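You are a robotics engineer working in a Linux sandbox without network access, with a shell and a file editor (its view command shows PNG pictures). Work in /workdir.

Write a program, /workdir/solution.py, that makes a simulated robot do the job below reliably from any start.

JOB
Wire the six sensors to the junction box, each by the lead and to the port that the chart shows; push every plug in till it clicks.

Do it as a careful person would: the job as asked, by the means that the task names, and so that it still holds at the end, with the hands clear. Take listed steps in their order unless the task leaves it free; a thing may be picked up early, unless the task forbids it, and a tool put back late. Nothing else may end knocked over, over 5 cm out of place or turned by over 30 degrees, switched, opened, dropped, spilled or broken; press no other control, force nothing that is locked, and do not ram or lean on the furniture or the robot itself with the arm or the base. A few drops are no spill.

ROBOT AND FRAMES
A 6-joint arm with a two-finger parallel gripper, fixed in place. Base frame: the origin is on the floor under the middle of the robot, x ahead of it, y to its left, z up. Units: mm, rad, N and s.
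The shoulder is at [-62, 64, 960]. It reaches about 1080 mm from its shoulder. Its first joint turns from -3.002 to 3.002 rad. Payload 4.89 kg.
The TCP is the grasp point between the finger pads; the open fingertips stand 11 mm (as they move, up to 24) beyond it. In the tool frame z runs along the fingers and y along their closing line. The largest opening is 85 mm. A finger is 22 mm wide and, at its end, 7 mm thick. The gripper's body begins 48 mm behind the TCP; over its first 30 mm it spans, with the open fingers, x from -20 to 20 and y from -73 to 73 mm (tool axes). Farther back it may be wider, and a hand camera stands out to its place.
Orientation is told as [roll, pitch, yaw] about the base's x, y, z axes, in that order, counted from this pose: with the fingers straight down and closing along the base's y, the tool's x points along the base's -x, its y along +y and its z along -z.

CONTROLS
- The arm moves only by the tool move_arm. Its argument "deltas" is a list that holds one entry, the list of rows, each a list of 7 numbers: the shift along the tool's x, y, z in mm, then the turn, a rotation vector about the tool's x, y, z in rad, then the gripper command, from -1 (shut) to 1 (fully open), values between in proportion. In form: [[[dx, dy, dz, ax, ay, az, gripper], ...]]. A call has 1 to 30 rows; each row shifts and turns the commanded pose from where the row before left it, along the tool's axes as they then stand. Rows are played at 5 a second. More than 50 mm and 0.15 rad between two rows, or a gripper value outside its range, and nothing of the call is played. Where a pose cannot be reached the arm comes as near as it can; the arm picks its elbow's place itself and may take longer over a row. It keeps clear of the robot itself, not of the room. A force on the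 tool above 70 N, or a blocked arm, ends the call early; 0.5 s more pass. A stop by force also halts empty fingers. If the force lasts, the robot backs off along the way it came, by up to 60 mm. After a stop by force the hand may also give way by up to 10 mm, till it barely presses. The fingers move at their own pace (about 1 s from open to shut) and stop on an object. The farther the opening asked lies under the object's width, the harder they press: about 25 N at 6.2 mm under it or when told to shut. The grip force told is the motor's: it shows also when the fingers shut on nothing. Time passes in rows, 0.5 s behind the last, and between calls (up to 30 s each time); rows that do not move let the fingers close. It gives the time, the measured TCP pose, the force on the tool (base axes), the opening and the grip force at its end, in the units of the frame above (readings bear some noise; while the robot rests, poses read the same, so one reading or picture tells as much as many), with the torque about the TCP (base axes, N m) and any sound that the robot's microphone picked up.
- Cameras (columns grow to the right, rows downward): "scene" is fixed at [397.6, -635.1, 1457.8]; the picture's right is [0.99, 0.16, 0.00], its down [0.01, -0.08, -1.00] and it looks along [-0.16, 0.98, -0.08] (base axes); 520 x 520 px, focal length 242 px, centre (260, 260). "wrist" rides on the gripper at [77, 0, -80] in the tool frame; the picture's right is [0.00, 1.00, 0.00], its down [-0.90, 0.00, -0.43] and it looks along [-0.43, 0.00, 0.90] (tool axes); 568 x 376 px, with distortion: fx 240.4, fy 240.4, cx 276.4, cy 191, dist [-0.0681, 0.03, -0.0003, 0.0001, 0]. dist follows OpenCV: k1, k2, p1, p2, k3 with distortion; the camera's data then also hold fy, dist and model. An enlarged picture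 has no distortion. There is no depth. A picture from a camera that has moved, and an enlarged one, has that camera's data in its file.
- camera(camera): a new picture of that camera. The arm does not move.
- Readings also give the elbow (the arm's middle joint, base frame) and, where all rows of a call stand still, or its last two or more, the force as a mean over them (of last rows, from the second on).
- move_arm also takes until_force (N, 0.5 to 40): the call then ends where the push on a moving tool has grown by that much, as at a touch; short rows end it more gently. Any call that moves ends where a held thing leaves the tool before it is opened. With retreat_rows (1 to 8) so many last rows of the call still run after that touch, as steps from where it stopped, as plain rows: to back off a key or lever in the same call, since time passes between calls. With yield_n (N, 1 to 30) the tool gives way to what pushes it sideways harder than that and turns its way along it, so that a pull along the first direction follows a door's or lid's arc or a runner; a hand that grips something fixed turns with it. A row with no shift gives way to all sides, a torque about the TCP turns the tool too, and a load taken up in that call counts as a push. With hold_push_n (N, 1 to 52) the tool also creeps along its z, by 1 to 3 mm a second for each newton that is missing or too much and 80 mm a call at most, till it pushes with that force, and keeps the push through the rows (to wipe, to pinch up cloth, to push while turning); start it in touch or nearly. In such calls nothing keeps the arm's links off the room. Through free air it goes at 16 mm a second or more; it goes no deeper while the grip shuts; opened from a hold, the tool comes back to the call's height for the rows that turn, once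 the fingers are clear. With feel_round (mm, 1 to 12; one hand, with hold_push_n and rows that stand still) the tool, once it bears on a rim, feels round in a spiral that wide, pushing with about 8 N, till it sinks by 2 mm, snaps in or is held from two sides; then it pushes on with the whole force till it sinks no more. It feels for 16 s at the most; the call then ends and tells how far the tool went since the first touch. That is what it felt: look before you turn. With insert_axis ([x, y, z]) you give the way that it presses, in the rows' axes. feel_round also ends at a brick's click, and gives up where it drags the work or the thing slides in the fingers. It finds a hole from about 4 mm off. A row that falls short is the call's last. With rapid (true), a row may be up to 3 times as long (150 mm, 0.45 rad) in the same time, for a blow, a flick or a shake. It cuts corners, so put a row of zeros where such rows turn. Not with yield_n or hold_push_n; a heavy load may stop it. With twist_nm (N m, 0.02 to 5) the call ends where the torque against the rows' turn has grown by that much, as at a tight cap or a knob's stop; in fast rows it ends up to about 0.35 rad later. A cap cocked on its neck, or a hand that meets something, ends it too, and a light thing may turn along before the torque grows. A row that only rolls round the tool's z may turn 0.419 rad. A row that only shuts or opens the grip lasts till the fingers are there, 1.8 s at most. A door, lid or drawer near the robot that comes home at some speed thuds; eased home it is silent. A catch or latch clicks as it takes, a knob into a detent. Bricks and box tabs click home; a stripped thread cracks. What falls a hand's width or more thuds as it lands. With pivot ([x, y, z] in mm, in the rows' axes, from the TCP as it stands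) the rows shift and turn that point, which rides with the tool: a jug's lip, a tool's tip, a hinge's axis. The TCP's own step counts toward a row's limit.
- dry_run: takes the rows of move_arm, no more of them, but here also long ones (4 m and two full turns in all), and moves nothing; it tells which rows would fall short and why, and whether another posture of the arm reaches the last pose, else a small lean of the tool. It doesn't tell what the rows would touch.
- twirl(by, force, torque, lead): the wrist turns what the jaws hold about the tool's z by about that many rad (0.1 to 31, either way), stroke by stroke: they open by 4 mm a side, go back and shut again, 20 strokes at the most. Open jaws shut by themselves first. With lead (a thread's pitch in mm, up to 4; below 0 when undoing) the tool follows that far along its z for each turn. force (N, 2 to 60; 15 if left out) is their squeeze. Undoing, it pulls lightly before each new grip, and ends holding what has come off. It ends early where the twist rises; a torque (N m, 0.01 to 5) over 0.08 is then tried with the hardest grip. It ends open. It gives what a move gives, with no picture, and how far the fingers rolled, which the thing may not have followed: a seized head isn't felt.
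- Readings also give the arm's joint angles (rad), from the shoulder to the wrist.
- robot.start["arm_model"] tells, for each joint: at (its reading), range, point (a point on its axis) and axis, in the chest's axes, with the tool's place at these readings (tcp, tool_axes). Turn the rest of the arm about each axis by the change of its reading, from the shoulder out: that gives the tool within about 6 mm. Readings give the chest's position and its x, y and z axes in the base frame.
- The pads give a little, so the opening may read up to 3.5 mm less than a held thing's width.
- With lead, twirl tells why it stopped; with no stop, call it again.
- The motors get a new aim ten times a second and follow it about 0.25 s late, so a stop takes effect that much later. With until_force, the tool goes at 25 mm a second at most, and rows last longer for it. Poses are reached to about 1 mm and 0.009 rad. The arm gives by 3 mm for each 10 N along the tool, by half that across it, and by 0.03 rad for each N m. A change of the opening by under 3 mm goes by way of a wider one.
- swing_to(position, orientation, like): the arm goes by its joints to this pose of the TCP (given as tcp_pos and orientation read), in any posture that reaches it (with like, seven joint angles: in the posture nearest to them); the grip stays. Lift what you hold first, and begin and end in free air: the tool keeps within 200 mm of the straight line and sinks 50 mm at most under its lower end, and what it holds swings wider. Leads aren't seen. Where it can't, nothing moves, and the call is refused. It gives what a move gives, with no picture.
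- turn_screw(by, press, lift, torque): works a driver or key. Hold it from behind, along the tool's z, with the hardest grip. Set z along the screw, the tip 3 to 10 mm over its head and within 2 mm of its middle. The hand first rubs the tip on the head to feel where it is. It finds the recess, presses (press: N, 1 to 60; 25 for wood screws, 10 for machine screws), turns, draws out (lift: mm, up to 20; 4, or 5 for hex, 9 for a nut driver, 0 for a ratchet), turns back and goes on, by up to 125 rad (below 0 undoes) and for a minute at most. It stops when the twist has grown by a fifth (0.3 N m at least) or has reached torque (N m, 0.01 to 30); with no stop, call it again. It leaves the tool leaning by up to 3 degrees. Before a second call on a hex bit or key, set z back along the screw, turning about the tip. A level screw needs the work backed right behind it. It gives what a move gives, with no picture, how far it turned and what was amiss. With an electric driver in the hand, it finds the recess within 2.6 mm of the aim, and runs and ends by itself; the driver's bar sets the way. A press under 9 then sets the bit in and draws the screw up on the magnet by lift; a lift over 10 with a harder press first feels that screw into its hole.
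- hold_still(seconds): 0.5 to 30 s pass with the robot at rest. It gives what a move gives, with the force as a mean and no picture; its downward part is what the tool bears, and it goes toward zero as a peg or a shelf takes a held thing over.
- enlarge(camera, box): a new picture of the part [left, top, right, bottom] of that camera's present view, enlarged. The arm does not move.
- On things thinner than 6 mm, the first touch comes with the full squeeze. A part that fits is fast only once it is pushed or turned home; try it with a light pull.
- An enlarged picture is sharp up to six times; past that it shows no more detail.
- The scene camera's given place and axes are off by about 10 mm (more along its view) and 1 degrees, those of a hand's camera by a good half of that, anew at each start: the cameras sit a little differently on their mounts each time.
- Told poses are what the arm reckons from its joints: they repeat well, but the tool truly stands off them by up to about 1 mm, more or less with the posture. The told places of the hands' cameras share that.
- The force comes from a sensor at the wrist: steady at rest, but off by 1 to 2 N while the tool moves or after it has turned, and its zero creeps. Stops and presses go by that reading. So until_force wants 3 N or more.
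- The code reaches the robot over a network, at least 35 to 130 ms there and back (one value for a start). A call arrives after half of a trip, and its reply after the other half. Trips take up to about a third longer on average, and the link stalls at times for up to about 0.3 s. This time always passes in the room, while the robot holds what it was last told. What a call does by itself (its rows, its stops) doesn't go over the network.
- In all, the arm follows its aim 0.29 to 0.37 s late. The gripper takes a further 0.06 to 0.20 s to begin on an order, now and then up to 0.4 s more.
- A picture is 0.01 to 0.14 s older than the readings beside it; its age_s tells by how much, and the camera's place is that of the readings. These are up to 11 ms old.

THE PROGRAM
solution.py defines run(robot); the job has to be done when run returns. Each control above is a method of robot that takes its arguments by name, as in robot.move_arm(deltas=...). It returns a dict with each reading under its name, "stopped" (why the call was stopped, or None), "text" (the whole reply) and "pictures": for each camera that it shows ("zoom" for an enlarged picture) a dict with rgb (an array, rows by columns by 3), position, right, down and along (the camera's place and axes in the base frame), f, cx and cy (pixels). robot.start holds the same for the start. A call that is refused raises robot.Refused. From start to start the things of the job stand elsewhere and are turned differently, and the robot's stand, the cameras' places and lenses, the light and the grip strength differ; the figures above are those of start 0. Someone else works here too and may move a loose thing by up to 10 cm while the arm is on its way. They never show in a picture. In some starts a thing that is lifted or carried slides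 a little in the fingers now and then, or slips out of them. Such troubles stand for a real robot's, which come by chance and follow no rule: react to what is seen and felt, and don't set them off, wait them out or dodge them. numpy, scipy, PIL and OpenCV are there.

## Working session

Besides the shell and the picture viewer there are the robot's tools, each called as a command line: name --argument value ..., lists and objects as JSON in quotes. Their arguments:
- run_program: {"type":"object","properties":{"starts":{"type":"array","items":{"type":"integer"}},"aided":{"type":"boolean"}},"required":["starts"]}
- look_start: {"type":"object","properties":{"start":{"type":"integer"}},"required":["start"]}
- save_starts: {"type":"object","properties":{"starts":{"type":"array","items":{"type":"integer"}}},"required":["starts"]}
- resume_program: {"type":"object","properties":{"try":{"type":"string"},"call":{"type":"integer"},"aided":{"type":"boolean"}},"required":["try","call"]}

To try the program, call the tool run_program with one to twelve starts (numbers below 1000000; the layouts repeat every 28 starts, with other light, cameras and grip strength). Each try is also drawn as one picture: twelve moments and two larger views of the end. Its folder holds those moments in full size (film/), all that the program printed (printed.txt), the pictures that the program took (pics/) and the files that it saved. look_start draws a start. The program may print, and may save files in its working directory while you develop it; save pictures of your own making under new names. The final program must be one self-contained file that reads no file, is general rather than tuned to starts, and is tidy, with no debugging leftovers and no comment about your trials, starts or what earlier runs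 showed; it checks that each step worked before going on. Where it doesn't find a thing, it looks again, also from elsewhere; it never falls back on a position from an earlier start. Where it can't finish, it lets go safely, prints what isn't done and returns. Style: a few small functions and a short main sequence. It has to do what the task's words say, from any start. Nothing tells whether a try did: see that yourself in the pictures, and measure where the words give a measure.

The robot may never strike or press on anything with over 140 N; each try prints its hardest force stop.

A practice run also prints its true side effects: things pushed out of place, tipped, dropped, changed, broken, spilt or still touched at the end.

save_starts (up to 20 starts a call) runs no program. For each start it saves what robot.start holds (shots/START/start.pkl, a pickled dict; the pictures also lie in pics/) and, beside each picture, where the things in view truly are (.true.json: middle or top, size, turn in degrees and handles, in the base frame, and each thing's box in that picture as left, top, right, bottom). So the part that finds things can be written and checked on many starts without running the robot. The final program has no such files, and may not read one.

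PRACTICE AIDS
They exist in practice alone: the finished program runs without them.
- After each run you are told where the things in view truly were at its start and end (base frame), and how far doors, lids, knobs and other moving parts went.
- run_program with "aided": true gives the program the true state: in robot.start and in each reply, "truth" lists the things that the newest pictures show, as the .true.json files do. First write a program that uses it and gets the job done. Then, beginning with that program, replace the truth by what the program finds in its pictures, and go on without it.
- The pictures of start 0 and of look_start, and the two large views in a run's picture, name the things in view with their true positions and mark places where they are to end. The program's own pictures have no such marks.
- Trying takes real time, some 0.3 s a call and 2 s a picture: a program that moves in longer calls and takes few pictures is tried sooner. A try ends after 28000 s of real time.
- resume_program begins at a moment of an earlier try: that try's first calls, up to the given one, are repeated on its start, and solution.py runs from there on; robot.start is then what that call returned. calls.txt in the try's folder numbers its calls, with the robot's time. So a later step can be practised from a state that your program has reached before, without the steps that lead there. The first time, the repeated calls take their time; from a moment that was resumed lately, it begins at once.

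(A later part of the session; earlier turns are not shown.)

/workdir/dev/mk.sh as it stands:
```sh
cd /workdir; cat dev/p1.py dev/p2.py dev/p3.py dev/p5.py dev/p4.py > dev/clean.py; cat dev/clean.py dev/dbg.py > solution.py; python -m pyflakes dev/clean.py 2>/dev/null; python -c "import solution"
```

View /workdir/o.png

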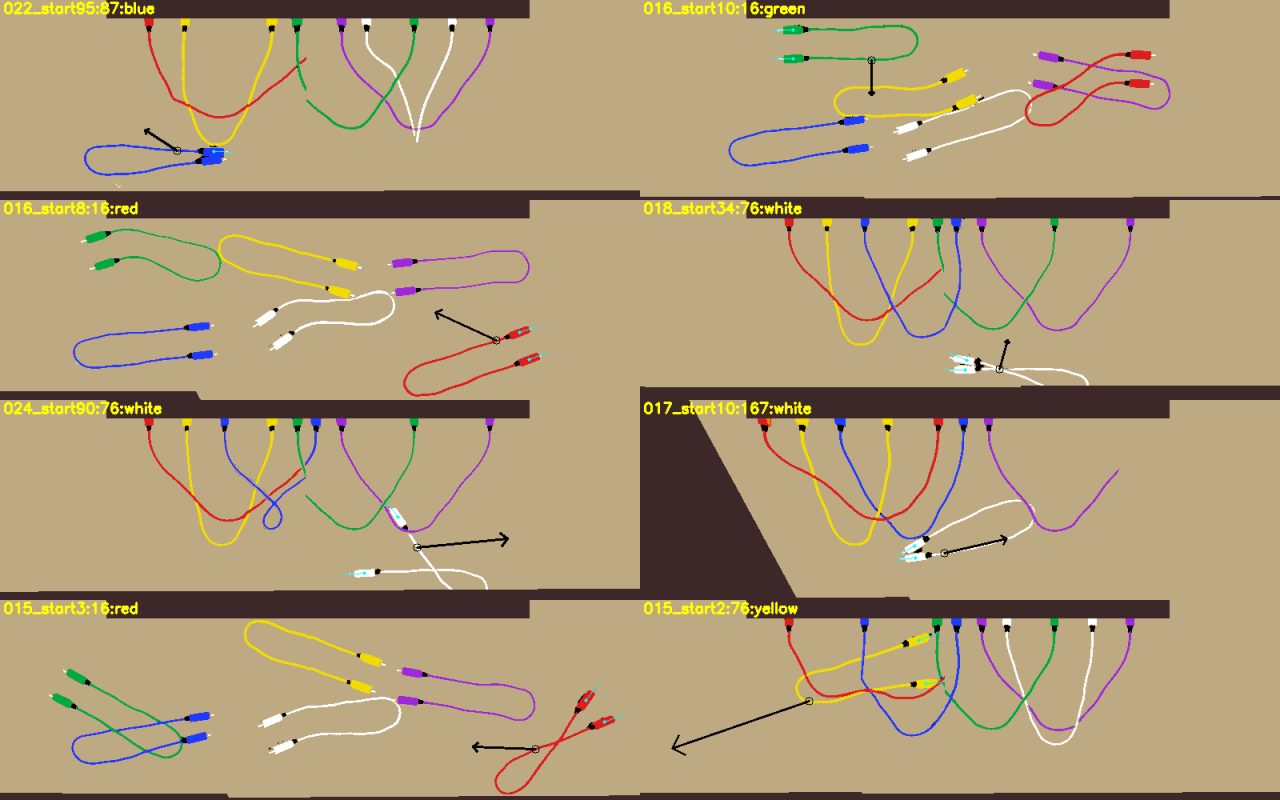

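```bash
cd /workdir && sh dev/mk.sh && wc -l solution.py dev/clean.py && cat dev/p1.py
```

```text
  999 solution.py
  921 dev/clean.py
 1920 total
"""Wire six sensors to a junction box as the chart behind it shows."""
from dataclasses import dataclass
from functools import cache
from itertools import permutations

import cv2
import numpy as np
from scipy import ndimage as ndi
from scipy.optimize import differential_evolution, least_squares, linear_sum_assignment, minimize
from scipy.spatial.transform import Rotation

# Sizes of the parts, in mm.
SOCKET_X = np.array([-295., -235, -175, -100, -60, -20, 20, 60, 100, 175, 235, 295])
SENSORS, PORTS = [0, 1, 2, 9, 10, 11], [3, 4, 5, 6, 7, 8]
SOCKET_HEIGHT = 45.
UP = np.array([0., 0, 1])


class GiveUp(Exception):
    """The job cannot be carried on."""


def heading(yaw):
    return np.stack([np.cos(yaw), np.sin(yaw), np.zeros_like(yaw, float)], -1)


def tool_axes(yaw, tilt=0., roll=0.):
    """The hand facing along yaw, its fingers pointing forward by tilt and to the right by roll."""
    return Rotation.from_euler('ZXY', [yaw, -roll, -tilt]).as_matrix() * [-1, 1, -1]


def camera_axes(picture):
    return np.array([picture['right'], picture['down'], picture['along']]).T


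class Hand:
    """The arm, its gripper and its camera."""

    def __init__(self, robot):
        self.robot, self.reply, self.grip, self.heard = robot, robot.start, 1., ''
        self.lens = robot.start['pictures']['wrist']
        self.mount_axes = self.axes.T @ camera_axes(self.lens)
        self.mount_at = self.axes.T @ (self.lens['position'] - self.at)
        self.mount_error = np.zeros(6)
        model = robot.start['arm_model']
        joints, tcp, across = np.array(model['point']), np.array(model['tcp']), np.array(model['axis'][1])
        upper, fore = np.linalg.norm(np.cross(np.diff(joints[2:5], axis=0), across), axis=1)
        wrist = np.cross(tcp - joints[4], across)
        self.base = joints[0] + robot.start['chest position']
        self.offset = (tcp - joints[0]) @ across
        self.length, self.wrist = upper + fore, (abs(wrist[2]), np.hypot(*wrist[:2]))

    @property
    def at(self):
        return np.array(self.reply['tcp_pos'], float)

    @property
    def axes(self):
        return Rotation.from_euler('xyz', self.reply['orientation']).as_matrix() * [-1, 1, -1]

    @property
    def yaw(self):
        """The way the hand faces, counted on through the wrist's whole travel."""
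        joints, side = self.reply['joint angles'], self.axes[:, 1]
        wound = joints[0] - joints[-1]
        return wound + wrap(np.arctan2(-side[0], side[1]) - wound)

    @property
    def holds_plug(self):
        return self.grip == -1 and self.reply['finger_gap'] > 11

    def spare_reach(self, at):
        """How much farther out than `at` the upright hand could go."""
        x, y, z = np.moveaxis(at - self.base, -1, 0)
        out = np.sqrt(self.length ** 2 - (z + self.wrist[1]) ** 2) + self.wrist[0]
        return np.hypot(out, self.offset) - np.hypot(x, y)

    def within_reach(self, at, margin):
        outward = (at - self.base) * [1, 1, 0]
        return at + outward / np.linalg.norm(outward) * min(0, self.spare_reach(at) - margin)

    def possible_yaw(self, at, yaw):
        """The yaw nearest to the wanted one that the wrist can turn to there."""
        x, y, _ = at - self.base
        arm = np.arctan2(y, x) - np.arcsin(self.offset / np.hypot(x, y))
        return arm + np.clip(wrap(yaw - arm), -2.92, 2.92)

    def play(self, rows, **options):
        rows = [[*map(float, row), self.grip] for row in rows]
        for first in range(0, len(rows), 30):
            self.reply = self.robot.move_arm(deltas=[rows[first:first + 30]], **options)
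            self.heard += str(self.reply.get('heard') or '')
            if self.reply['stopped']:
                return False
        return True

    def go(self, at, yaw, tilt=0., roll=0., step=45., **options):
        """Move in a straight line and come to rest. False if the move was stopped."""
        spin = self.possible_yaw(at, yaw) - self.yaw
        axes, shift = self.axes, at - self.at
        lean = Rotation.from_matrix(axes.T @ tool_axes(self.yaw, tilt, roll)).as_rotvec()
        count = int(max(np.linalg.norm(shift) / step, (abs(spin) + np.linalg.norm(lean)) / .14)) + 1
        rows, before = [], axes
        for share in np.arange(1, count + 1) / count:
            after = turn(UP * spin * share) @ axes @ turn(lean * share)
            rows.append([*(before.T @ shift / count), *Rotation.from_matrix(before.T @ after).as_rotvec()])
            before = after
        return self.play(rows + [np.zeros(6)] * 2, **options)

    def shift(self, by, step=45., **options):
        """Move by so much, without turning. False if the move was stopped."""
        count = int(np.linalg.norm(by) / step) + 1
        return self.play([[*(self.axes.T @ by / count), 0, 0, 0]] * count + [np.zeros(6)] * 2, **options)

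    def open(self, gap):
        self.grip = float(np.clip(gap / 42.5 - 1, -1, 1))
        self.play([np.zeros(6)] * 2)
        return self.reply['finger_gap']

    def look(self, box=None):
        if box is None:
            picture = self.robot.camera(camera='wrist')['pictures']['wrist']
        else:
            picture = self.robot.enlarge(camera='wrist', box=[int(edge) for edge in box])['pictures']['zoom']
        return View(self, picture)

    def look_at(self, point, size):
        """An enlarged picture, so many of the camera's pixels high, round a point."""
        full = np.array(self.lens['rgb'].shape[1::-1])
        half = full / full[1] * size / 2
        middle = np.clip(View(self, self.lens, self.axes).project(point), half, full - half)
        return self.look([*(middle - half), *(middle + half)])


def turn(vector):
    return Rotation.from_rotvec(vector).as_matrix()


def wrap(angle):
    return (angle + np.pi) % (2 * np.pi) - np.pi


class View:
    """A picture of the hand camera, with the geometry that maps it to the room."""

    def __init__(self, hand, picture, tool=None):
        self.hand, self.rgb, self.tcp = hand, picture['rgb'], hand.at
        self.tool = camera_axes(picture) @ hand.mount_axes.T if tool is None else tool
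        self.f, self.centre = picture['f'], np.array([picture['cx'], picture['cy']])
        self.dist = np.array(picture.get('dist', np.zeros(5)), float)

    def pose(self):
        error = self.hand.mount_error
        return (self.tcp + self.tool @ (self.hand.mount_at + error[:3]),
                self.tool @ self.hand.mount_axes @ turn(error[3:]))

    def project(self, points):
        eye, axes = self.pose()
        local = (points - eye) @ axes
        flat = local[..., :2] / np.maximum(local[..., 2:], 1)
        r2 = np.minimum((flat ** 2).sum(-1, keepdims=True), 4)
        return self.centre + self.f * flat * (1 + self.dist[0] * r2 + self.dist[1] * r2 ** 2)

    def rays(self, pixels):
        flat = (np.reshape(pixels, (-1, 1, 2)) - self.centre) / self.f
        flat = cv2.undistortPoints(flat, np.eye(3), self.dist)[:, 0]
        return np.c_[flat, np.ones(len(flat))] @ self.pose()[1].T

    def on_plane(self, pixels, point, normal=UP):
        eye, rays = self.pose()[0], self.rays(pixels)
        return eye + rays * ((point - eye) @ normal / (rays @ normal))[:, None]

    def sample(self, points):
        pixels = self.project(points).astype(np.float32)
        return cv2.remap(self.rgb, pixels, None, cv2.INTER_CUBIC).astype(np.float32)


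def grid(origin, right, down, half_width, half_height, pitch):
    """Points that cover a rectangle round origin, as rows by columns by 3."""
    across = np.arange(-half_width, half_width + pitch / 2, pitch)
    along = np.arange(-half_height, half_height + pitch / 2, pitch)
    return origin + across[None, :, None] * right + along[:, None, None] * down


def blobs(mask, least):
    """The pixels (column, row) of each connected patch, largest first."""
    labels, count = ndi.label(mask, np.ones((3, 3)))
    sizes = np.bincount(labels.ravel())
    return [np.argwhere(labels == k)[:, ::-1] for k in np.argsort(-sizes) if k and sizes[k] >= least]


@dataclass
class Rail:
    """The row of sensors and ports. yaw is the way in which a plug goes in."""
    sockets: np.ndarray

    @property
    def middle(self):
        return self.sockets.mean(0)

    @property
    def yaw(self):
        along = SOCKET_X @ self.sockets
        return np.arctan2(along[0], -along[1])

    @property
    def axes(self):
        return np.array([heading(self.yaw - np.pi / 2), heading(self.yaw), UP]).T

    @property
    def table(self):
        return self.middle[2] - SOCKET_HEIGHT

    def point(self, right, inward, up):
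        return self.middle + self.axes @ [right, inward, up]

    def local(self, points):
        """(right, inward, up) of points in the room."""
        return np.moveaxis((points - self.middle) @ self.axes, -1, 0)


def spot_rail(view):
    """The rail's rough place, from the two groups of orange sensors; None unless both show."""
    hue, saturation, value = cv2.split(cv2.cvtColor(view.rgb, cv2.COLOR_RGB2HSV))
    orange = (hue >= 5) & (hue <= 14) & (saturation > 165) & (value > 60)
    solid = ndi.binary_closing(ndi.binary_opening(orange, np.ones((3, 3))), np.ones((17, 17)))
    groups = blobs(solid, 600)[:2]
    if len(groups) < 2 or len(groups[1]) < .5 * len(groups[0]):
        return None
    eye = view.pose()[0]
    ends = view.on_plane([group.mean(0) for group in groups], eye - UP) - eye
    if np.cross(*ends)[2] > 0:
        ends = ends[::-1]
    span = SOCKET_X[SENSORS[4]] - SOCKET_X[SENSORS[1]]
    left, right = eye + ends * span / np.linalg.norm(ends[1] - ends[0])
    middle, along = (left + right) / 2, (right - left) / span
    if not 200 < np.linalg.norm(middle - eye) < 800:
        return None
    return Rail(middle - 12 * np.cross(UP, along) + np.outer(SOCKET_X, along))


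def find_ring(view, rail, socket, reach):
    """The pixel at the middle of the pale ring round a socket; None if it is not clearly seen."""
    pitch = .4
    points = grid(socket, rail.axes[:, 0], -UP, 13 + min(reach, 18), 13 + reach, pitch)
    radius = np.linalg.norm(grid(0, rail.axes[:, 0], -UP, 10.8, 10.8, pitch), axis=2)
    blur = np.linalg.norm(socket - view.pose()[0]) / view.f / pitch
    ring = ndi.gaussian_filter(((radius > 5.2) & (radius < 9.8)).astype(np.float32), (1.2 * blur, .8 * blur))
    score = cv2.matchTemplate(view.sample(points)[..., 2], ring, cv2.TM_CCOEFF_NORMED)
    peak = np.maximum(score - score.max() + .03, 0)
    if score.max() < .8 or peak.sum() > peak[1:-1, 1:-1].sum() + 1e-4:
        return None
    row, column = np.array(ndi.center_of_mass(peak)) + len(ring) // 2
    return view.project(points[0, 0] + pitch * (column * rail.axes[:, 0] - row * UP))


def adjust(hand, rail, sightings):
    """Fit the sockets' places and the camera's seat on the hand to all rings seen."""
    def model(x):
        hand.mount_error = x[:6] * [1, 1, 1, .002, .002, .002]
        along = heading(rail.yaw - np.pi / 2 + x[9] / 300) + UP * x[10] / 300
        return rail.middle + x[6:9] + np.outer(SOCKET_X, along) + x[11:].reshape(-1, 3)

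    def misfit(x):
        sockets = model(x)
        errors = [(view.project(sockets[found]) - pixels).ravel() / .4 for view, found, pixels in sightings]
        return np.concatenate(errors + [x[:6] / 6, x[6:10] / 50, x[10:11], x[11:] / .4])

    fit = least_squares(misfit, np.zeros(11 + rail.sockets.size), loss='soft_l1')
    return Rail(model(fit.x))


def measure_rail(hand, rail):
    """Look at the sockets from several sides; None if they are not where the rail was thought to be."""
    sightings = []
    for right, back, up, turn, tilt in [(0, 200, 150, 0, .8), (-200, 70, 80, 0, .1), (-190, 110, 80, -.7, .5),
                                        (0, 70, 80, 0, .1), (0, 90, 80, 0, .9), (190, 110, 80, .7, .5),
                                        (200, 70, 80, 0, .1)]:
        hand.go(rail.point(right, -back, up), rail.yaw + turn, tilt)
        view = hand.look()
        rings = [find_ring(view, rail, socket, 12 if sightings else 35) for socket in rail.sockets]
        found = [k for k, ring in enumerate(rings) if ring is not None]
        if len(found) >= (2 if sightings else 8):
            sightings.append((view, found, np.array([rings[k] for k in found])))
            rail = adjust(hand, rail, sightings)
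        elif not sightings:
            return None
    return rail if len(sightings) >= 5 else None


def find_rail(hand):
    """Search the space within reach, from above, for the rail, and measure it."""
    height = hand.at[2] + 30
    for bearing in (.9, 1.2, .6, 1.6, .2, 2.1, -.3, -.8):
        for turn in (.6, 0):
            hand.go(heading(bearing) * 590 + UP * height, bearing + turn, .35)
            rail = spot_rail(hand.look())
            rail = rail and measure_rail(hand, rail)
            if rail:
                return rail
    raise GiveUp('the junction box was not found')
```

```bash
cd /workdir && cat dev/p2.py dev/p3.py dev/p5.py
```

```text
# How things look, as red, green and blue over the table's own, and the shading they may have.
LOOKS = {
    'red': ((1.08, .45, .49), .45, 1.3), 'yellow': ((1.22, 1.13, .35), .45, 1.2),
    'blue': ((.37, .59, 1.23), .45, 1.3), 'green': ((.37, .86, .65), .45, 1.3),
    'purple': ((.7, .49, 1.15), .45, 1.3), 'white': ((1.28, 1.37, 1.56), .7, 1.2),
    'orange': ((1.2, .5, .2), .4, 1.3), 'grey': ((1.28, 1.37, 1.56), .33, .7),
    'black': ((1.28, 1.37, 1.56), 0, .33), 'table': ((1, 1, 1), .5, 1.25),
}
NAMES = np.array([*LOOKS, 'unseen'])
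RADIUS = 7.
RAIL_END = 370
TABLE_SIDE, TABLE_FRONT = 590, -288
PLUG_SCORE = .7
HUES = {'red': 178, 'yellow': 25, 'green': 72, 'blue': 110, 'purple': 137}
HANG = 480.
BARRED = 1000
MOST_TRIES, MOST_STEPS = 10, 60
DESCENT = (0, 0), (0, .2), (.4, .35), (.75, .6), (1, 1)


def classify(rgb, table_colour):
    """The name in LOOKS that suits each pixel best, as an index into NAMES."""
    relative, misfits = rgb / np.float32(table_colour), []
    for colour, darkest, lightest in LOOKS.values():
        colour = np.float32(colour)
        shade = np.clip(relative @ colour / (colour @ colour), darkest, lightest)
        misfits.append(((relative - shade[..., None] * colour) ** 2).sum(-1))
    return np.argmin(misfits, 0)


@dataclass
class Plug:
    """A plug on the table: the middle of its body, and the way its nose points."""
    colour: str
    at: np.ndarray
    yaw: float
    score: float
    side: int = 0
    may_slant: bool = False

    @property
    def grip(self):
        return self.at - 3.5 * heading(self.yaw)


def patch(at, yaw, ahead, aside):
    """For each place and yaw, the points that lie so far ahead of it and so far to its left."""
    offsets = np.reshape(np.meshgrid(ahead, aside), (2, -1)).T
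    return at[..., None, :] + offsets @ np.stack([heading(yaw), heading(yaw + np.pi / 2)], -2)


class TopView:
    """What lies on the table, as seen from straight above."""

    def __init__(self, views, rail, middle, half_size, pitch):
        self.rail, self.pitch = rail, pitch
        middle = np.r_[middle[:2], rail.table + RADIUS]
        self.points = grid(middle, heading(rail.yaw - np.pi / 2), heading(rail.yaw), *half_size, pitch)
        self.right, self.inward, _ = rail.local(self.points)
        open_table = (self.inward < -2) | (np.abs(self.right) > RAIL_END)
        self.on_table = (np.abs(self.right) < TABLE_SIDE) & (self.inward > TABLE_FRONT)
        self.kinds = np.full(open_table.shape, len(LOOKS))
        nearest = np.full(open_table.shape, np.inf)
        for view in views:
            pixels = view.project(self.points)
            shown = open_table & (pixels > 1).all(-1) & (pixels < np.array(view.rgb.shape[1::-1]) - 2).all(-1)
            distance = np.linalg.norm(self.points - view.pose()[0], axis=-1)
            best = shown & (distance < nearest)
            rgb = cv2.GaussianBlur(view.sample(self.points), (0, 0), .6)
            if (best & self.on_table).any():
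                table_colour = np.median(rgb[shown & self.on_table], 0)
                self.kinds[best], nearest[best] = classify(rgb[best], table_colour), distance[best]
        fringe = self.mask('white', 'grey') & ndi.binary_dilation(self.mask('blue', 'purple'), iterations=2)
        fringe |= self.mask('grey') & ndi.binary_dilation(self.mask('white'), iterations=2)
        floor = self.mask('grey', 'black') & (self.inward < TABLE_FRONT + 6)
        self.kinds[fringe | floor] = list(NAMES).index('table')
        self.bulky = ndi.grey_opening(~self.mask('table'), round(8 / pitch))

    def mask(self, *names):
        return np.isin(NAMES, names)[self.kinds]

    def lead(self, colour):
        """The mask of a lead as far as it lies on the table, without specks."""
        labels = ndi.label(self.mask(colour) & self.on_table, np.ones((3, 3)))[0]
        return (labels > 0) & (np.bincount(labels.ravel())[labels] * self.pitch ** 2 > 60)

    def exposure(self, colour):
        """1 for a lead that reaches the table's front edge, 0 for one that lies well clear of it."""
        return max(0, 1 - (self.inward[self.lead(colour)].min(initial=0) - TABLE_FRONT) / 80)

    def overlaps(self, colours):
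        """The pairs (upper, lower) of leads that cross: the upper one shows in gaps of the lower."""
        steps = [np.int32(np.round(size / self.pitch * heading(angle)[:2]))
                 for size in (4.5, 7, 10) for angle in np.arange(0, np.pi, .2)]
        leads = {colour: self.lead(colour) for colour in colours}
        gaps = {colour: np.any([np.roll(lead, step, (0, 1)) & np.roll(lead, -step, (0, 1)) for step in steps], 0)
                for colour, lead in leads.items()}
        return {(upper, lower) for upper, lower in permutations(colours, 2)
                if np.sum(leads[upper] & gaps[lower]) > 5 + 1.5 * np.sum(leads[lower] & gaps[upper])}

    def read(self, image, points):
        """The values of a picture with this view's layout, at points in the room."""
        cells = ((points - self.points[0, 0]) @ self.rail.axes)[..., 1::-1] / self.pitch
        return ndi.map_coordinates(image, np.moveaxis(cells, -1, 0), output=float, order=1, mode='nearest')

    def plugs(self, colour):
        """The plugs of this colour, the most distinct first."""
        own, black = (ndi.gaussian_filter(self.mask(name).astype(float), 1 / self.pitch) for name in (colour, 'black'))
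        dark = np.maximum(black, ndi.gaussian_filter(self.mask('grey').astype(float), 1 / self.pitch) / 2)

        def score(x):
            pose = np.r_[x[:2], 0], x[2] / 20
            body = self.read(own, patch(*pose, np.linspace(-15, 15, 11), np.linspace(-6, 6, 5))).mean()
            sides = self.read(own, patch(*pose, np.linspace(-15, 15, 7), [-9, 9])).mean()
            ends = self.read(own, patch(*pose, [-18, -20, 18, 20], [-6, -3, 3, 6])).mean()
            boot = self.read(dark, patch(*pose, np.linspace(-26, -19, 4), [-1.5, 1.5])).mean()
            cable = self.read(own, patch(*pose, [-32, -35], 0)).mean()
            return body - .5 * sides - .3 * ends + .3 * boot + .1 * cable

        thick, found = ndi.gaussian_filter(own, 5 / self.pitch), []
        peaks = (thick > .5) & (thick == ndi.maximum_filter(thick, int(12 / self.pitch)))
        for seed in self.points[peaks][np.argsort(-thick[peaks])][:12]:
            starts = [np.r_[seed[:2] + shift * heading(yaw)[:2], 20 * yaw]
                      for yaw in np.arange(0, 2 * np.pi, .3) for shift in (-7, 0, 7)]
            best = max(starts, key=score)
            for x in best, best + [0, 0, 20 * np.pi]:
                fit = minimize(lambda x: -score(x), x, method='Nelder-Mead',
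                               options=dict(initial_simplex=x + 2.5 * np.eye(4, 3), xatol=.1, fatol=.002))
                found.append(Plug(colour, np.r_[fit.x[:2], seed[2]], wrap(fit.x[2] / 20), -fit.fun))
        found.sort(key=lambda plug: -plug.score)
        return [plug for k, plug in enumerate(found) if plug.score > PLUG_SCORE
                and all(np.linalg.norm(plug.at - other.at) > 12 for other in found[:k])]

    def clutter(self, plug):
        """0 for a plug that lies free, over 1 if something lies on it or in the way of the fingers."""
        along = np.arange(-12, 13, 2)
        body, fingers = (patch(plug.grip, plug.yaw, along, aside) for aside in (np.r_[-4:5:2], np.r_[-18:-11, 12:19]))
        return (10 * self.read(~self.mask(plug.colour, 'table'), body).mean()
                + 3 * self.read(~self.mask('table'), fingers).mean() + 10 * self.read(self.bulky, fingers).mean())


def glyph(rgb):
    """The writing in a patch, cut to its bounds and scaled to one size and contrast."""
    ink = np.abs(rgb[..., 0] - np.median(rgb[..., 0]))
    marks = ink > np.percentile(ink, 98) / 2
    inside = np.zeros_like(marks)
    inside[1:-1, 1:-1] = True
    marks &= ~ndi.binary_propagation(marks & ~inside, mask=marks)
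    letters = blobs(marks, marks.sum() / 25)
    if not letters:
        return np.zeros(48 * 24)
    left, top, width, height = cv2.boundingRect(np.concatenate(letters))
    cut = cv2.resize(ink[top:top + height, left:left + width], (48, 24), interpolation=cv2.INTER_AREA)
    cut = cv2.GaussianBlur(cut, (0, 0), 1.2).ravel()
    return (cut - cut.mean()) / (np.linalg.norm(cut - cut.mean()) + 1e-6)


def socket_labels(views, rail):
    """The writing above each socket."""
    labels = []
    for k, socket in enumerate(rail.sockets):
        above, half_size = (17, (23, 6.5)) if k in SENSORS else (25, (15, 14))
        view = min(views, key=lambda view: np.linalg.norm(view.tcp - socket))
        labels.append(glyph(view.sample(grid(socket + above * UP, rail.axes[:, 0], -UP, *half_size, .25))))
    return np.array(labels)


def chart_bars(view, rail):
    """The two ends of each coloured lead drawn on the chart, from its top row down."""
    pixels = np.argwhere(np.ones(view.rgb.shape[:2]))[:, ::-1]
    behind = (view.on_plane(pixels, rail.point(0, 0, 15)) - rail.middle) @ rail.axes[:, 1] > 85
    behind = behind.reshape(view.rgb.shape[:2])
    tint = np.median(view.rgb[behind], 0)
    balanced = np.uint8(cv2.blur(view.rgb, (3, 3)) * tint.min() / tint)
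    hue, saturation, value = cv2.split(cv2.cvtColor(balanced, cv2.COLOR_RGB2HSV))
    bars = {}
    for colour, own in HUES.items():
        alike = np.abs((hue.astype(int) - own + 90) % 180 - 90) < 14
        patches = blobs(alike & (saturation > (150 if colour == 'yellow' else 90)) & (value > 35) & behind, 150)
        if patches:
            middle = patches[0].mean(0)
            along = np.linalg.svd(patches[0] - middle, full_matrices=False)[2][0]
            along *= -np.sign(along[0])
            bars[colour] = middle + np.outer(np.percentile((patches[0] - middle) @ along, [1, 99]), along)
    return dict(sorted(bars.items(), key=lambda bar: -bar[1][:, 1].sum()))


def chart_rows(view, bars, labels):
    """(how sure, {colour: (sensor, port)}) for the best match of the chart's writing with the labels."""
    def match(across, sockets):
        cells = np.stack(np.meshgrid(np.linspace(*across, 160), np.linspace(-.48, .48, 56)), -1)
        patches = [cv2.perspectiveTransform(np.float32(cells + [0, row]), warp) for row in range(6)]
        writing = [glyph(np.float32(cv2.remap(view.rgb, patch, None, cv2.INTER_CUBIC))) for patch in patches]
        likeness = writing @ labels[sockets].T
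        rows, found = linear_sum_assignment(-likeness)
        return likeness[rows, found].min(), np.array(sockets)[found]

    readings = []
    for white_row in range(6):
        colours = list(bars)
        colours.insert(white_row, 'white')
        ends = [(end, colours.index(colour)) for colour in bars for end in (0, 1)]
        warp = cv2.findHomography(np.float32(ends), np.concatenate(list(bars.values())))[0]
        (words, sensors), (digits, ports) = match((-.62, -.02), SENSORS), match((1.04, 1.32), PORTS)
        readings.append((min(words, digits), dict(zip(colours, zip(sensors, ports)))))
    return max(readings, key=lambda reading: reading[0])


def read_chart(hand, rail):
    """{colour: (sensor's socket, port's socket)}, as the chart and the labels on the rail tell."""
    for right, up, tilt, box in [(0, 330, .65, (90, 0, 470, 235)), (0, 380, .6, (40, 0, 520, 235)),
                                 (-150, 300, .75, (40, 0, 520, 235)), (150, 300, .75, (40, 0, 520, 235))]:
        views = []
        for x in (-235, 0, 235):
            hand.go(rail.point(x + right / 10, -120, 80), rail.yaw, .85)
            views.append(hand.look_at(rail.point(x, 0, 15), 170))
        hand.go(hand.within_reach(rail.point(right, -30, up), 10), rail.yaw, tilt)
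        view = hand.look(box)
        bars = chart_bars(view, rail)
        if len(bars) == len(HUES):
            sureness, wiring = chart_rows(view, bars, socket_labels(views, rail))
            if sureness > .75:
                return wiring
    raise GiveUp('the chart could not be read')


# A plug's outline from above and behind. Each stretch runs between two (ahead, radius, angle from the top).
OUTLINE = [((17, 7, -.9), (17, 7, .9)), ((-17.4, 4.7, -1), (-17.4, 4.7, 1)), ((-27.5, 2.4, -.8), (-27.5, 2.4, .8))] + [
    ((ahead, radius, side * angle), (to_ahead, to_radius, side * to_angle)) for side in (-1, 1)
    for ahead, radius, angle, to_ahead, to_radius, to_angle in
    [(-11, 6.95, 1.57, -15, 6.95, 1.57), (-16.2, 6.85, 1.8, -16.2, 6.85, 2.2), (-21, 3.95, 1.57, -27, 3, 1.57)]]


def seat_in_hand(view):
    """(the middle of the gripped plug in the tool's axes, how far its nose points up), from its outline."""
    ahead, radius, angle = np.concatenate([np.linspace(*stretch, 6) for stretch in OUTLINE]).T
    image = cv2.GaussianBlur(np.sqrt(np.float32(view.rgb)), (0, 0), 1.2)

    def misfit(poses):
        x, y, z, pitch = poses[..., None]
        colours = []
        for size in radius - .3, radius + .3:
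            up, side = size * np.cos(angle), size * np.sin(angle)
            local = np.stack([x - ahead * np.cos(pitch) + up * np.sin(pitch), y + side,
                              z - ahead * np.sin(pitch) - up * np.cos(pitch)], -1)
            pixels = view.project(view.tcp + local @ view.tool.T)
            colours.append(cv2.remap(image, np.float32(pixels), None, cv2.INTER_LINEAR))
        return -np.sqrt(np.linalg.norm(colours[0] - colours[1], axis=-1)).mean(-1)

    fit = differential_evolution(misfit, [(-12, 10), (-2.5, 2.5), (10, 28), (-.62, .4)], strategy='rand1bin', popsize=60,
                                 maxiter=300, tol=.002, recombination=.9, vectorized=True, updating='deferred',
                                 polish=False, seed=0)
    return fit.x[:3], fit.x[3], -fit.fun
```

```bash
cd /workdir && cat dev/p4.py
```

```text
class Job:
    """The wiring as it stands, and the steps that carry it on."""

    def __init__(self, hand, rail, wiring):
        self.hand, self.rail, self.wiring, self.inward = hand, rail, wiring, heading(rail.yaw)
        self.wired, self.top, self.chance = set(), None, np.random.default_rng(0)
        self.above = {colour: set() for colour in wiring}  # the leads wired since this one was last lifted
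        self.tries = {colour: '' for colour in wiring}  # since its last plug went in: p for picked, l for loosened

    def open_sockets(self, colour):
        return [socket for socket in self.wiring[colour] if socket not in self.wired]

    def loose_leads(self):
        """The leads that are still to be wired, but for those that have been given up."""
        return [colour for colour in self.wiring if self.open_sockets(colour) and len(self.tries[colour]) < MOST_TRIES]

    def survey(self, stations=(-280, 240)):
        """Look down on the table from these places along the rail."""
        hand, rail, views = self.hand, self.rail, []
        for right in sorted(stations, key=lambda x: np.linalg.norm(rail.point(x, 0, 0) - hand.at)):
            hand.go(hand.within_reach(rail.point(right, -130, 280), 10), rail.yaw)
            views += [hand.look([0, 0, 300, 228]), hand.look([268, 0, 568, 228])]
        self.top = TopView(views, rail, rail.point(0, -120, 0), (640, 220), 1.4)

    def room(self, at, yaw, also_wired=()):
        """What a hand that grips there has to spare: to the rail, the plugs in it, and the end of its reach."""
        def gap(depth, width, middle, half_size):
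            points = patch(at, yaw, [-depth, 0, depth], np.linspace(-width, width, 7))
            beyond = np.abs(((points - self.rail.middle) @ self.rail.axes)[..., :2] - middle) - half_size
            return np.linalg.norm(np.maximum(beyond, 0), axis=-1).min(-1) - 5

        gaps = [gap(20, 68, (0, 40), (320, 40)), self.hand.spare_reach(at + 85 * UP) - 12]
        taken = self.wired.union(*(self.wiring[colour] for colour in also_wired))
        return np.min(gaps + [gap(12, 38, (SOCKET_X[k], -33), (7, 33)) for k in taken], 0)

    def in_loops(self, colours, points):
        """Which points lie within the loops in which these leads hang once they are wired."""
        right, inward, _ = self.rail.local(points)
        inside = np.zeros(right.shape, bool)
        for first, second in (SOCKET_X[list(self.wiring[colour])] for colour in colours):
            half, aside = abs(first - second) / 2, np.abs(right - (first + second) / 2)
            inside |= (aside < half * (1 + inward / 300) + 30) & (inward > half / 2 - 275)
        return inside

    def note_loops(self):
        """A lead that lies wholly outside a loop cannot be under it."""
        for colour in self.loose_leads():
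            cable = self.top.points[self.top.lead(colour)]
            self.above[colour] = {other for other in self.above[colour] if self.in_loops([other], cable).any()}

    def free_spot(self, colour, cost):
        """(merit, place) for the best place to lay down a plug, given what each place costs besides."""
        top = self.top
        space = ndi.distance_transform_edt(top.mask(colour, 'table')) * top.pitch
        merit = ndi.gaussian_filter(np.minimum(space, 75), 15 / top.pitch) - np.abs(top.inward + 160) / 8 - cost
        merit += 2 * max(len(self.tries[colour]) - 1, 0) * np.sin(top.right / 50 + self.chance.uniform(0, 2 * np.pi))
        merit -= 2 * BARRED * ((top.inward > -110) | (top.inward < -200) | (np.abs(top.right) > 440))
        best = np.unravel_index(merit.argmax(), merit.shape)
        return merit[best], top.points[best]

    def plan_first(self, colour, side=0, may_slant=True):
        """(merit, socket, spot): where a lead's first plug goes, and where its other end is to be set down.

        A lead keeps its bend, and curls unless the plug on its right side (side > 0) goes into the right socket.
        The end that is set down creeps back towards the socket, so the spot lies beyond the free place.
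        """
        plans, reached = [], self.hand.spare_reach(self.top.points + HANG * UP) > -10
        for socket, second in self.wiring[colour], self.wiring[colour][::-1]:
            way = np.sign(second - socket)
            beyond = (self.top.right - SOCKET_X[socket]) * way
            merit, spot = self.free_spot(colour, BARRED * ~(reached & (beyond > 120) & (beyond < 325)))
            merit -= 12 * side * way + 100 * (self.slant(socket) > 0 and not may_slant)
            plans.append((merit, socket, spot + 35 * way * self.rail.axes[:, 0]))
        return max(plans, key=lambda plan: plan[0])

    def reachable_plugs(self, colour):
        plugs = self.top.plugs(colour)[:len(self.open_sockets(colour))]
        for plug, other in zip(plugs, plugs[::-1]):
            plug.side = np.sign(np.cross(heading(plug.yaw), other.at - plug.at)[2])
            plug.may_slant = self.hand.spare_reach(plug.at - 75 * heading(plug.yaw)) > 15
        return [plug for plug in plugs if self.room(plug.grip, plug.yaw) > 0]

    def trouble_ahead(self, plugs):
        """For each loose lead, given its reachable plugs, the trouble that the best order beginning with it brings.

        A lead gets hooked if it is lifted from inside a loop, it tosses up a loose one that lies on it,
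        and it may be swept off while it waits at the table's edge.
        """
        top, overlaps = self.top, self.top.overlaps(plugs)
        leads = {colour: (top.points[top.lead(colour)], top.exposure(colour)) for colour in plugs}

        @cache
        def trouble(colour, before):
            over, (cable, exposure) = self.above[colour] | before, leads[colour]
            free = sum(self.room(plug.grip, plug.yaw, before) > 0 and not self.in_loops(over, plug.at)
                       for plug in plugs[colour])
            covered = self.in_loops(over, cable).sum() / (len(cable) + 1)
            buried = any((other, colour) in overlaps for other in plugs.keys() - before)
            return (4, .5, 0)[free] + 2 * covered + 1.5 * buried + exposure ** 2 * len(before) / 1.5

        return {colour: min(sum(trouble(lead, frozenset(order[:k])) for k, lead in enumerate(order))
                            for order in permutations(plugs) if order[0] == colour) for colour in plugs}

    def choose(self):
        """The lead to go on with, and the plug to pick it up by (None if it has to be loosened first)."""
        plugs = {colour: self.reachable_plugs(colour) for colour in self.loose_leads()}
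        ahead, options = self.trouble_ahead(plugs), []
        for colour, tries in ((colour, self.tries[colour]) for colour in plugs):
            cost = 20 * len(self.open_sockets(colour)) + len(tries)
            repeats = {kind: 1.6 * (len(tries) - len(tries.rstrip(kind))) for kind in 'pl'}
            free = [plug for plug in plugs[colour] if self.top.clutter(plug) < 1]
            can_wait = free or plugs[colour] and self.top.exposure(colour) < .4
            options.append((cost + (ahead[colour] + 3 if can_wait else min(ahead.values())) + repeats['l'], colour, None))
            for plug in free:
                crowding = 1 - np.clip(self.plan_first(colour, plug.side, plug.may_slant)[0] / 70, 0, 1)
                risk = self.top.clutter(plug) + crowding + 4 * self.in_loops(self.above[colour], plug.at)
                options.append((cost + ahead[colour] + risk + repeats['p'], colour, plug))
        return min(options, key=lambda option: option[0])[1:]

    def hover(self, at, yaw, gap):
        """Bring the narrowly opened hand above a place on the table, and look at that closely."""
        hand = self.hand
        hand.open(gap)
        hand.go(hand.within_reach(at + 125 * UP, 5), yaw)
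        hand.go(at + 83 * UP, yaw)
        return TopView([hand.look([120, 20, 440, 228])], self.rail, at, (70, 70), .5)

    def reach_down(self, at, yaw, depth, tilt=0.):
        """Lower the fingers round something on the table and shut them. The width of what they hold."""
        hand, along = self.hand, tool_axes(yaw, tilt)[:, 2]
        hand.go(at - 50 * along, yaw, tilt)
        hand.go(at - depth * along, yaw, tilt, step=3, until_force=4)
        return hand.open(0) if (at - hand.at) @ along < 24.5 else 0

    def slant(self, socket):
        """How far the hand leans back over a plug for this socket: a far one is out of its upright reach."""
        return .3 if self.hand.spare_reach(self.rail.sockets[socket]) < -35 else 0.

    def pick(self, plug, tilt):
        """Grip a plug that lies on the table. True if it is held."""
        near = self.hover(plug.grip, plug.yaw, 20)
        plug = next((seen for seen in near.plugs(plug.colour) if np.linalg.norm(seen.at - plug.at) < 15), None)
        if plug is None or near.clutter(plug) > 1.2 or self.room(plug.grip, plug.yaw) < -3:
            return False
        return 12 < self.reach_down(plug.grip, plug.yaw, 22 if tilt or near.clutter(plug) > .1 else 18, tilt) < 15

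    def present(self, place, seat, pitch, **options):
        """Bring a plug that sits so in the hand to a place, pointing inward. The hand rolls to gain reach."""
        roll = np.clip((25 + 180 * pitch - self.hand.spare_reach(place + 30 * self.inward)) / 170, 0, .45)
        at = place - tool_axes(self.rail.yaw, -pitch, roll) @ seat
        return self.hand.go(at, self.rail.yaw, -pitch, roll, **options)

    def grip_wired(self, socket, tilt):
        """Grip the plug that is in a socket. True if the fingers found it."""
        place = self.rail.sockets[socket] - 20 * self.inward
        self.hand.open(26)
        self.present(place, (-2, 0, 95), -tilt)
        self.present(place, (-2, 0, 18), -tilt, step=5, until_force=6)
        return self.hand.open(0) > 12

    def unplug(self, socket, tilt):
        """Draw a plug out again, to lay its lead anew. True if it is held."""
        return self.grip_wired(socket, tilt) and self.hand.shift(-50 * self.inward, step=3, until_force=25)

    def carry(self, places):
        """Take the gripped plug through these places. False if it is lost or its lead is caught.

        Turning upsets the force reading, so the hand turns to face the rail only between two moves.
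        """
        hand = self.hand
        for at in places:
            if not (hand.go(hand.within_reach(at, 5), hand.yaw, until_force=6) and hand.holds_plug):
                return False
            if abs(wrap(hand.yaw - self.rail.yaw)) > .05:
                hand.go(hand.at, self.rail.yaw)
        return True

    def aim(self, socket):
        """Line the plug up with the socket as the camera shows them both. False if it sits badly in the hand."""
        hand, target = self.hand, self.rail.sockets[socket]
        if not self.present(target - 48 * self.inward, (-2, 0, 19), -self.slant(socket), until_force=10):
            return False
        view = hand.look_at(hand.at + hand.axes @ [-8, 0, 18], 150)
        seat, pitch, clearness = seat_in_hand(view)
        if clearness < 1.4 or pitch < -.55 or seat[0] + max(35 * pitch, (seat[2] - 24) * pitch) > 6:
            return False
        ring = find_ring(view, self.rail, target, 4)
        if ring is not None:
            target = view.on_plane(ring, target, self.inward)[0]
        return all(self.present(target - gap * self.inward, seat, pitch, until_force=8) for gap in (40, 34))

    def push_home(self):
        """Push the gripped plug into the socket before it. True if it clicked."""
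        hand, clicks = self.hand, self.hand.heard.count('snap')
        hand.shift(24 * self.inward, step=1.5, until_force=20)
        if hand.heard.count('snap') == clicks:
            hand.play([np.zeros(6)] * 3, hold_push_n=20, feel_round=4, insert_axis=list(self.inward @ hand.axes))
        return hand.heard.count('snap') > clicks

    def lay_down(self, at):
        """Put the plug, if it is still held, on the table, and not near its edge."""
        hand = self.hand
        right, inward, _ = self.rail.local(at)
        if hand.holds_plug:
            hand.go(self.rail.point(right, max(inward, -200), 35), hand.yaw, until_force=12)
            hand.shift((self.rail.table + 30 - hand.at[2]) * UP, until_force=6)

    def set_aside(self, colour):
        """Back away from a socket and put the plug down near by, without pushing its cable off the table."""
        hand, top = self.hand, self.top
        hand.shift(-self.inward * max(0, self.rail.local(hand.at)[1] + 70), until_force=25)
        distance = np.linalg.norm((top.points - hand.at)[..., :2], axis=-1)
        barred = (distance > 120) | (top.inward < -125) | (self.room(top.points, hand.yaw) < 10)
        self.lay_down(self.free_spot(colour, BARRED * barred + distance / 4)[1])

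    def route(self, socket, spot, side):
        """The places through which the gripped plug goes to its socket.

        By its first plug a lead is lifted clear of the others, and its hanging end is set down on the spot.
        An end that was not seen (side = 0) may hang from the table, so such a lead is lifted above the edge.
        """
        before = self.rail.sockets[socket] - 90 * self.inward + 55 * UP
        if spot is None:
            return [self.hand.at + 70 * UP, before]
        lifted = self.rail.point(self.rail.local(self.hand.at)[0], -120 if side else -240, HANG - 38)
        high = spot + 70 * self.inward + HANG * UP
        return [lifted] + [high + (before - high) * [out, out, down] for out, down in DESCENT]

    def wire(self, colour, socket, spot, side):
        """Take the gripped plug to its socket and push it in. True if it is in."""
        source = self.hand.at
        if not self.carry(self.route(socket, spot, side)):
            self.lay_down(source)
            return False
        self.above[colour].clear()
        if not (self.aim(socket) and self.push_home()):
            self.set_aside(colour)
            return False
        self.wired.add(socket)
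        for other in self.loose_leads():
            self.above[other] |= {colour} - {other}
        return True

    def plug_in(self, plug):
        """Pick up a plug and wire it. True if it is in."""
        (socket, *second), spot = self.open_sockets(plug.colour), None
        if second:
            _, socket, spot = self.plan_first(plug.colour, plug.side, plug.may_slant)
        return self.pick(plug, self.slant(socket) * plug.may_slant) and self.wire(plug.colour, socket, spot, plug.side)

    def lay_anew(self, colour, plugged):
        """Unplug a half-wired lead and wire that end again, so that the other comes to lie elsewhere."""
        self.wired.discard(plugged)
        _, socket, spot = self.plan_first(colour)
        if self.unplug(plugged, max(self.slant(plugged), self.slant(socket))):
            self.wire(colour, socket, spot, 0)

    def cable_hold(self, top, colour, near, distance):
        """(merit, place, yaw) for the best grip on a lead's bare cable, about so far from a point."""
        points = top.points[top.lead(colour)][::3]
        at, yaw = np.repeat(points, 12, 0), np.tile(self.rail.yaw + np.linspace(-1.45, 1.45, 12), len(points))
        cable = top.read(top.mask(colour), patch(at, yaw, np.linspace(-12, 12, 9), 0)).mean(-1)
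        bare = top.read(top.mask('table'), patch(at, yaw, np.linspace(-14, 14, 8), [-13, -10, -7, 7, 10, 13])).mean(-1)
        doubled = top.read(ndi.gaussian_filter(top.mask(colour).astype(float), 8 / top.pitch), at)
        merit = 100 * cable + 300 * (bare - 1 - doubled) - np.abs(np.linalg.norm(at - near, axis=1) - distance) / 2
        blocked = top.read(top.bulky, patch(at, yaw, [-12, 0, 12], [-11, 0, 11])).any(-1) | (self.room(at, yaw) < 0)
        merit -= BARRED * (blocked | (cable + 3 * bare < 3.2)) + 200 * self.in_loops(self.above[colour], at)
        return max(zip(merit, at, yaw), key=lambda hold: hold[0], default=(-BARRED, near, 0))

    def plan_drag(self, colour, end):
        """(merit, place, yaw, pull): where to grip a lead and how to shift it, so that this end comes to a free spot.

        Shifted towards its plugs, a lead splays, and the other plug may roll over the table's edge.
        """
        top, spare_reach = self.top, self.hand.spare_reach
        grip_merit, at, yaw = self.cable_hold(top, colour, end, 60)
        pulls = top.points - end
        distance, (right, inward, _) = np.linalg.norm(pulls, axis=-1), self.rail.local(at + pulls)
        allowed = ((distance > 40) & (inward > -230) & (inward < -90) & (np.abs(right) < 500) & (spare_reach(at + pulls) > 20)
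                   & (spare_reach(top.points) > 50) & ~self.in_loops(self.above[colour], top.points))
        cable, shifts = self.rail.local(top.points[top.lead(colour)])[:2], (pulls @ self.rail.axes)[..., :2]
        overhang = np.maximum([50 - TABLE_SIDE, TABLE_FRONT + 20] - cable.min(1) - shifts,
                              cable.max(1) + shifts - [TABLE_SIDE - 50, 0]).clip(0).sum(-1)
        splay = (pulls @ (end - at)).clip(0) / (np.linalg.norm(end - at) + 1)
        risk = (distance + 4 * splay) * (.15 + top.exposure(colour) / 2) + overhang / 2
        merit, spot = self.free_spot(colour, BARRED * ~allowed + risk)
        return grip_merit + merit, at, yaw, spot - end

    def drag(self, colour):
        """Pull a loose lead over the table by its cable, so that a plug comes to lie free. True if it was pulled."""
        hand, top = self.hand, self.top
        outermost = sorted(top.points[top.lead(colour)], key=lambda point: point @ self.inward)[:1]
        ends = outermost and ([plug.at for plug in top.plugs(colour)[:2]] or outermost)
        plans = [self.plan_drag(colour, end) for end in ends]
        merit, at, yaw, pull = max(plans, key=lambda plan: plan[0], default=[-BARRED] * 4)
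        if merit < -BARRED / 2:
            return False
        merit, at, yaw = self.cable_hold(self.hover(at, yaw, 14), colour, at, 0)
        if merit < -BARRED / 2 or not 1 < self.reach_down(at, yaw, 16) < 9:
            return False
        hand.shift(50 * UP, until_force=5)
        hand.shift(pull, until_force=5)
        hand.shift(-42 * UP, until_force=5)
        return True

    def let_go(self):
        self.hand.open(26)
        self.hand.shift(-70 * self.hand.axes[:, 2])

    def advance(self):
        """Get one more plug in, or else make that possible."""
        self.survey()
        if not all(map(self.top.plugs, self.loose_leads())):
            self.survey((-450, -120, 120, 450))
        self.note_loops()
        colour, plug = self.choose()
        plugged = set(self.wiring[colour]) & self.wired
        self.tries[colour] += 'p' if plug else 'l'
        if plug and self.plug_in(plug):
            self.tries[colour] = ''
        elif not plug and plugged:
            self.lay_anew(colour, *plugged)
        elif not plug:
            self.drag(colour)
        self.let_go()

    def press_all(self):
        """Press each plug home once more, and take note of any that is gone."""
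        for socket in sorted(self.wired):
            if self.grip_wired(socket, self.slant(socket)):
                self.hand.shift(9 * self.inward, step=1, until_force=18)
            else:
                self.wired.discard(socket)
            self.let_go()

    def withdraw(self):
        """Put down what is still held, take the hand away and tell what is left undone."""
        if self.hand.holds_plug:
            self.lay_down(self.hand.at)
            self.let_go()
        self.hand.go(self.rail.point(0, -130, 280), self.rail.yaw)
        for colour in filter(self.open_sockets, self.wiring):
            print(f'Not done: {len(self.open_sockets(colour))} of the plugs of the {colour} lead could not be put in.')


def run(robot):
    hand = Hand(robot)
    try:
        rail = find_rail(hand)
        job = Job(hand, rail, read_chart(hand, rail))
    except (GiveUp, robot.Refused) as reason:
        print('Nothing is wired:', reason)
        return
    try:
        for _ in range(MOST_STEPS):
            job.advance()
            if not job.loose_leads():
                job.press_all()
            if not job.loose_leads():
                break
    except robot.Refused as reason:
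        print('Stopped early:', reason)
    job.withdraw()
```

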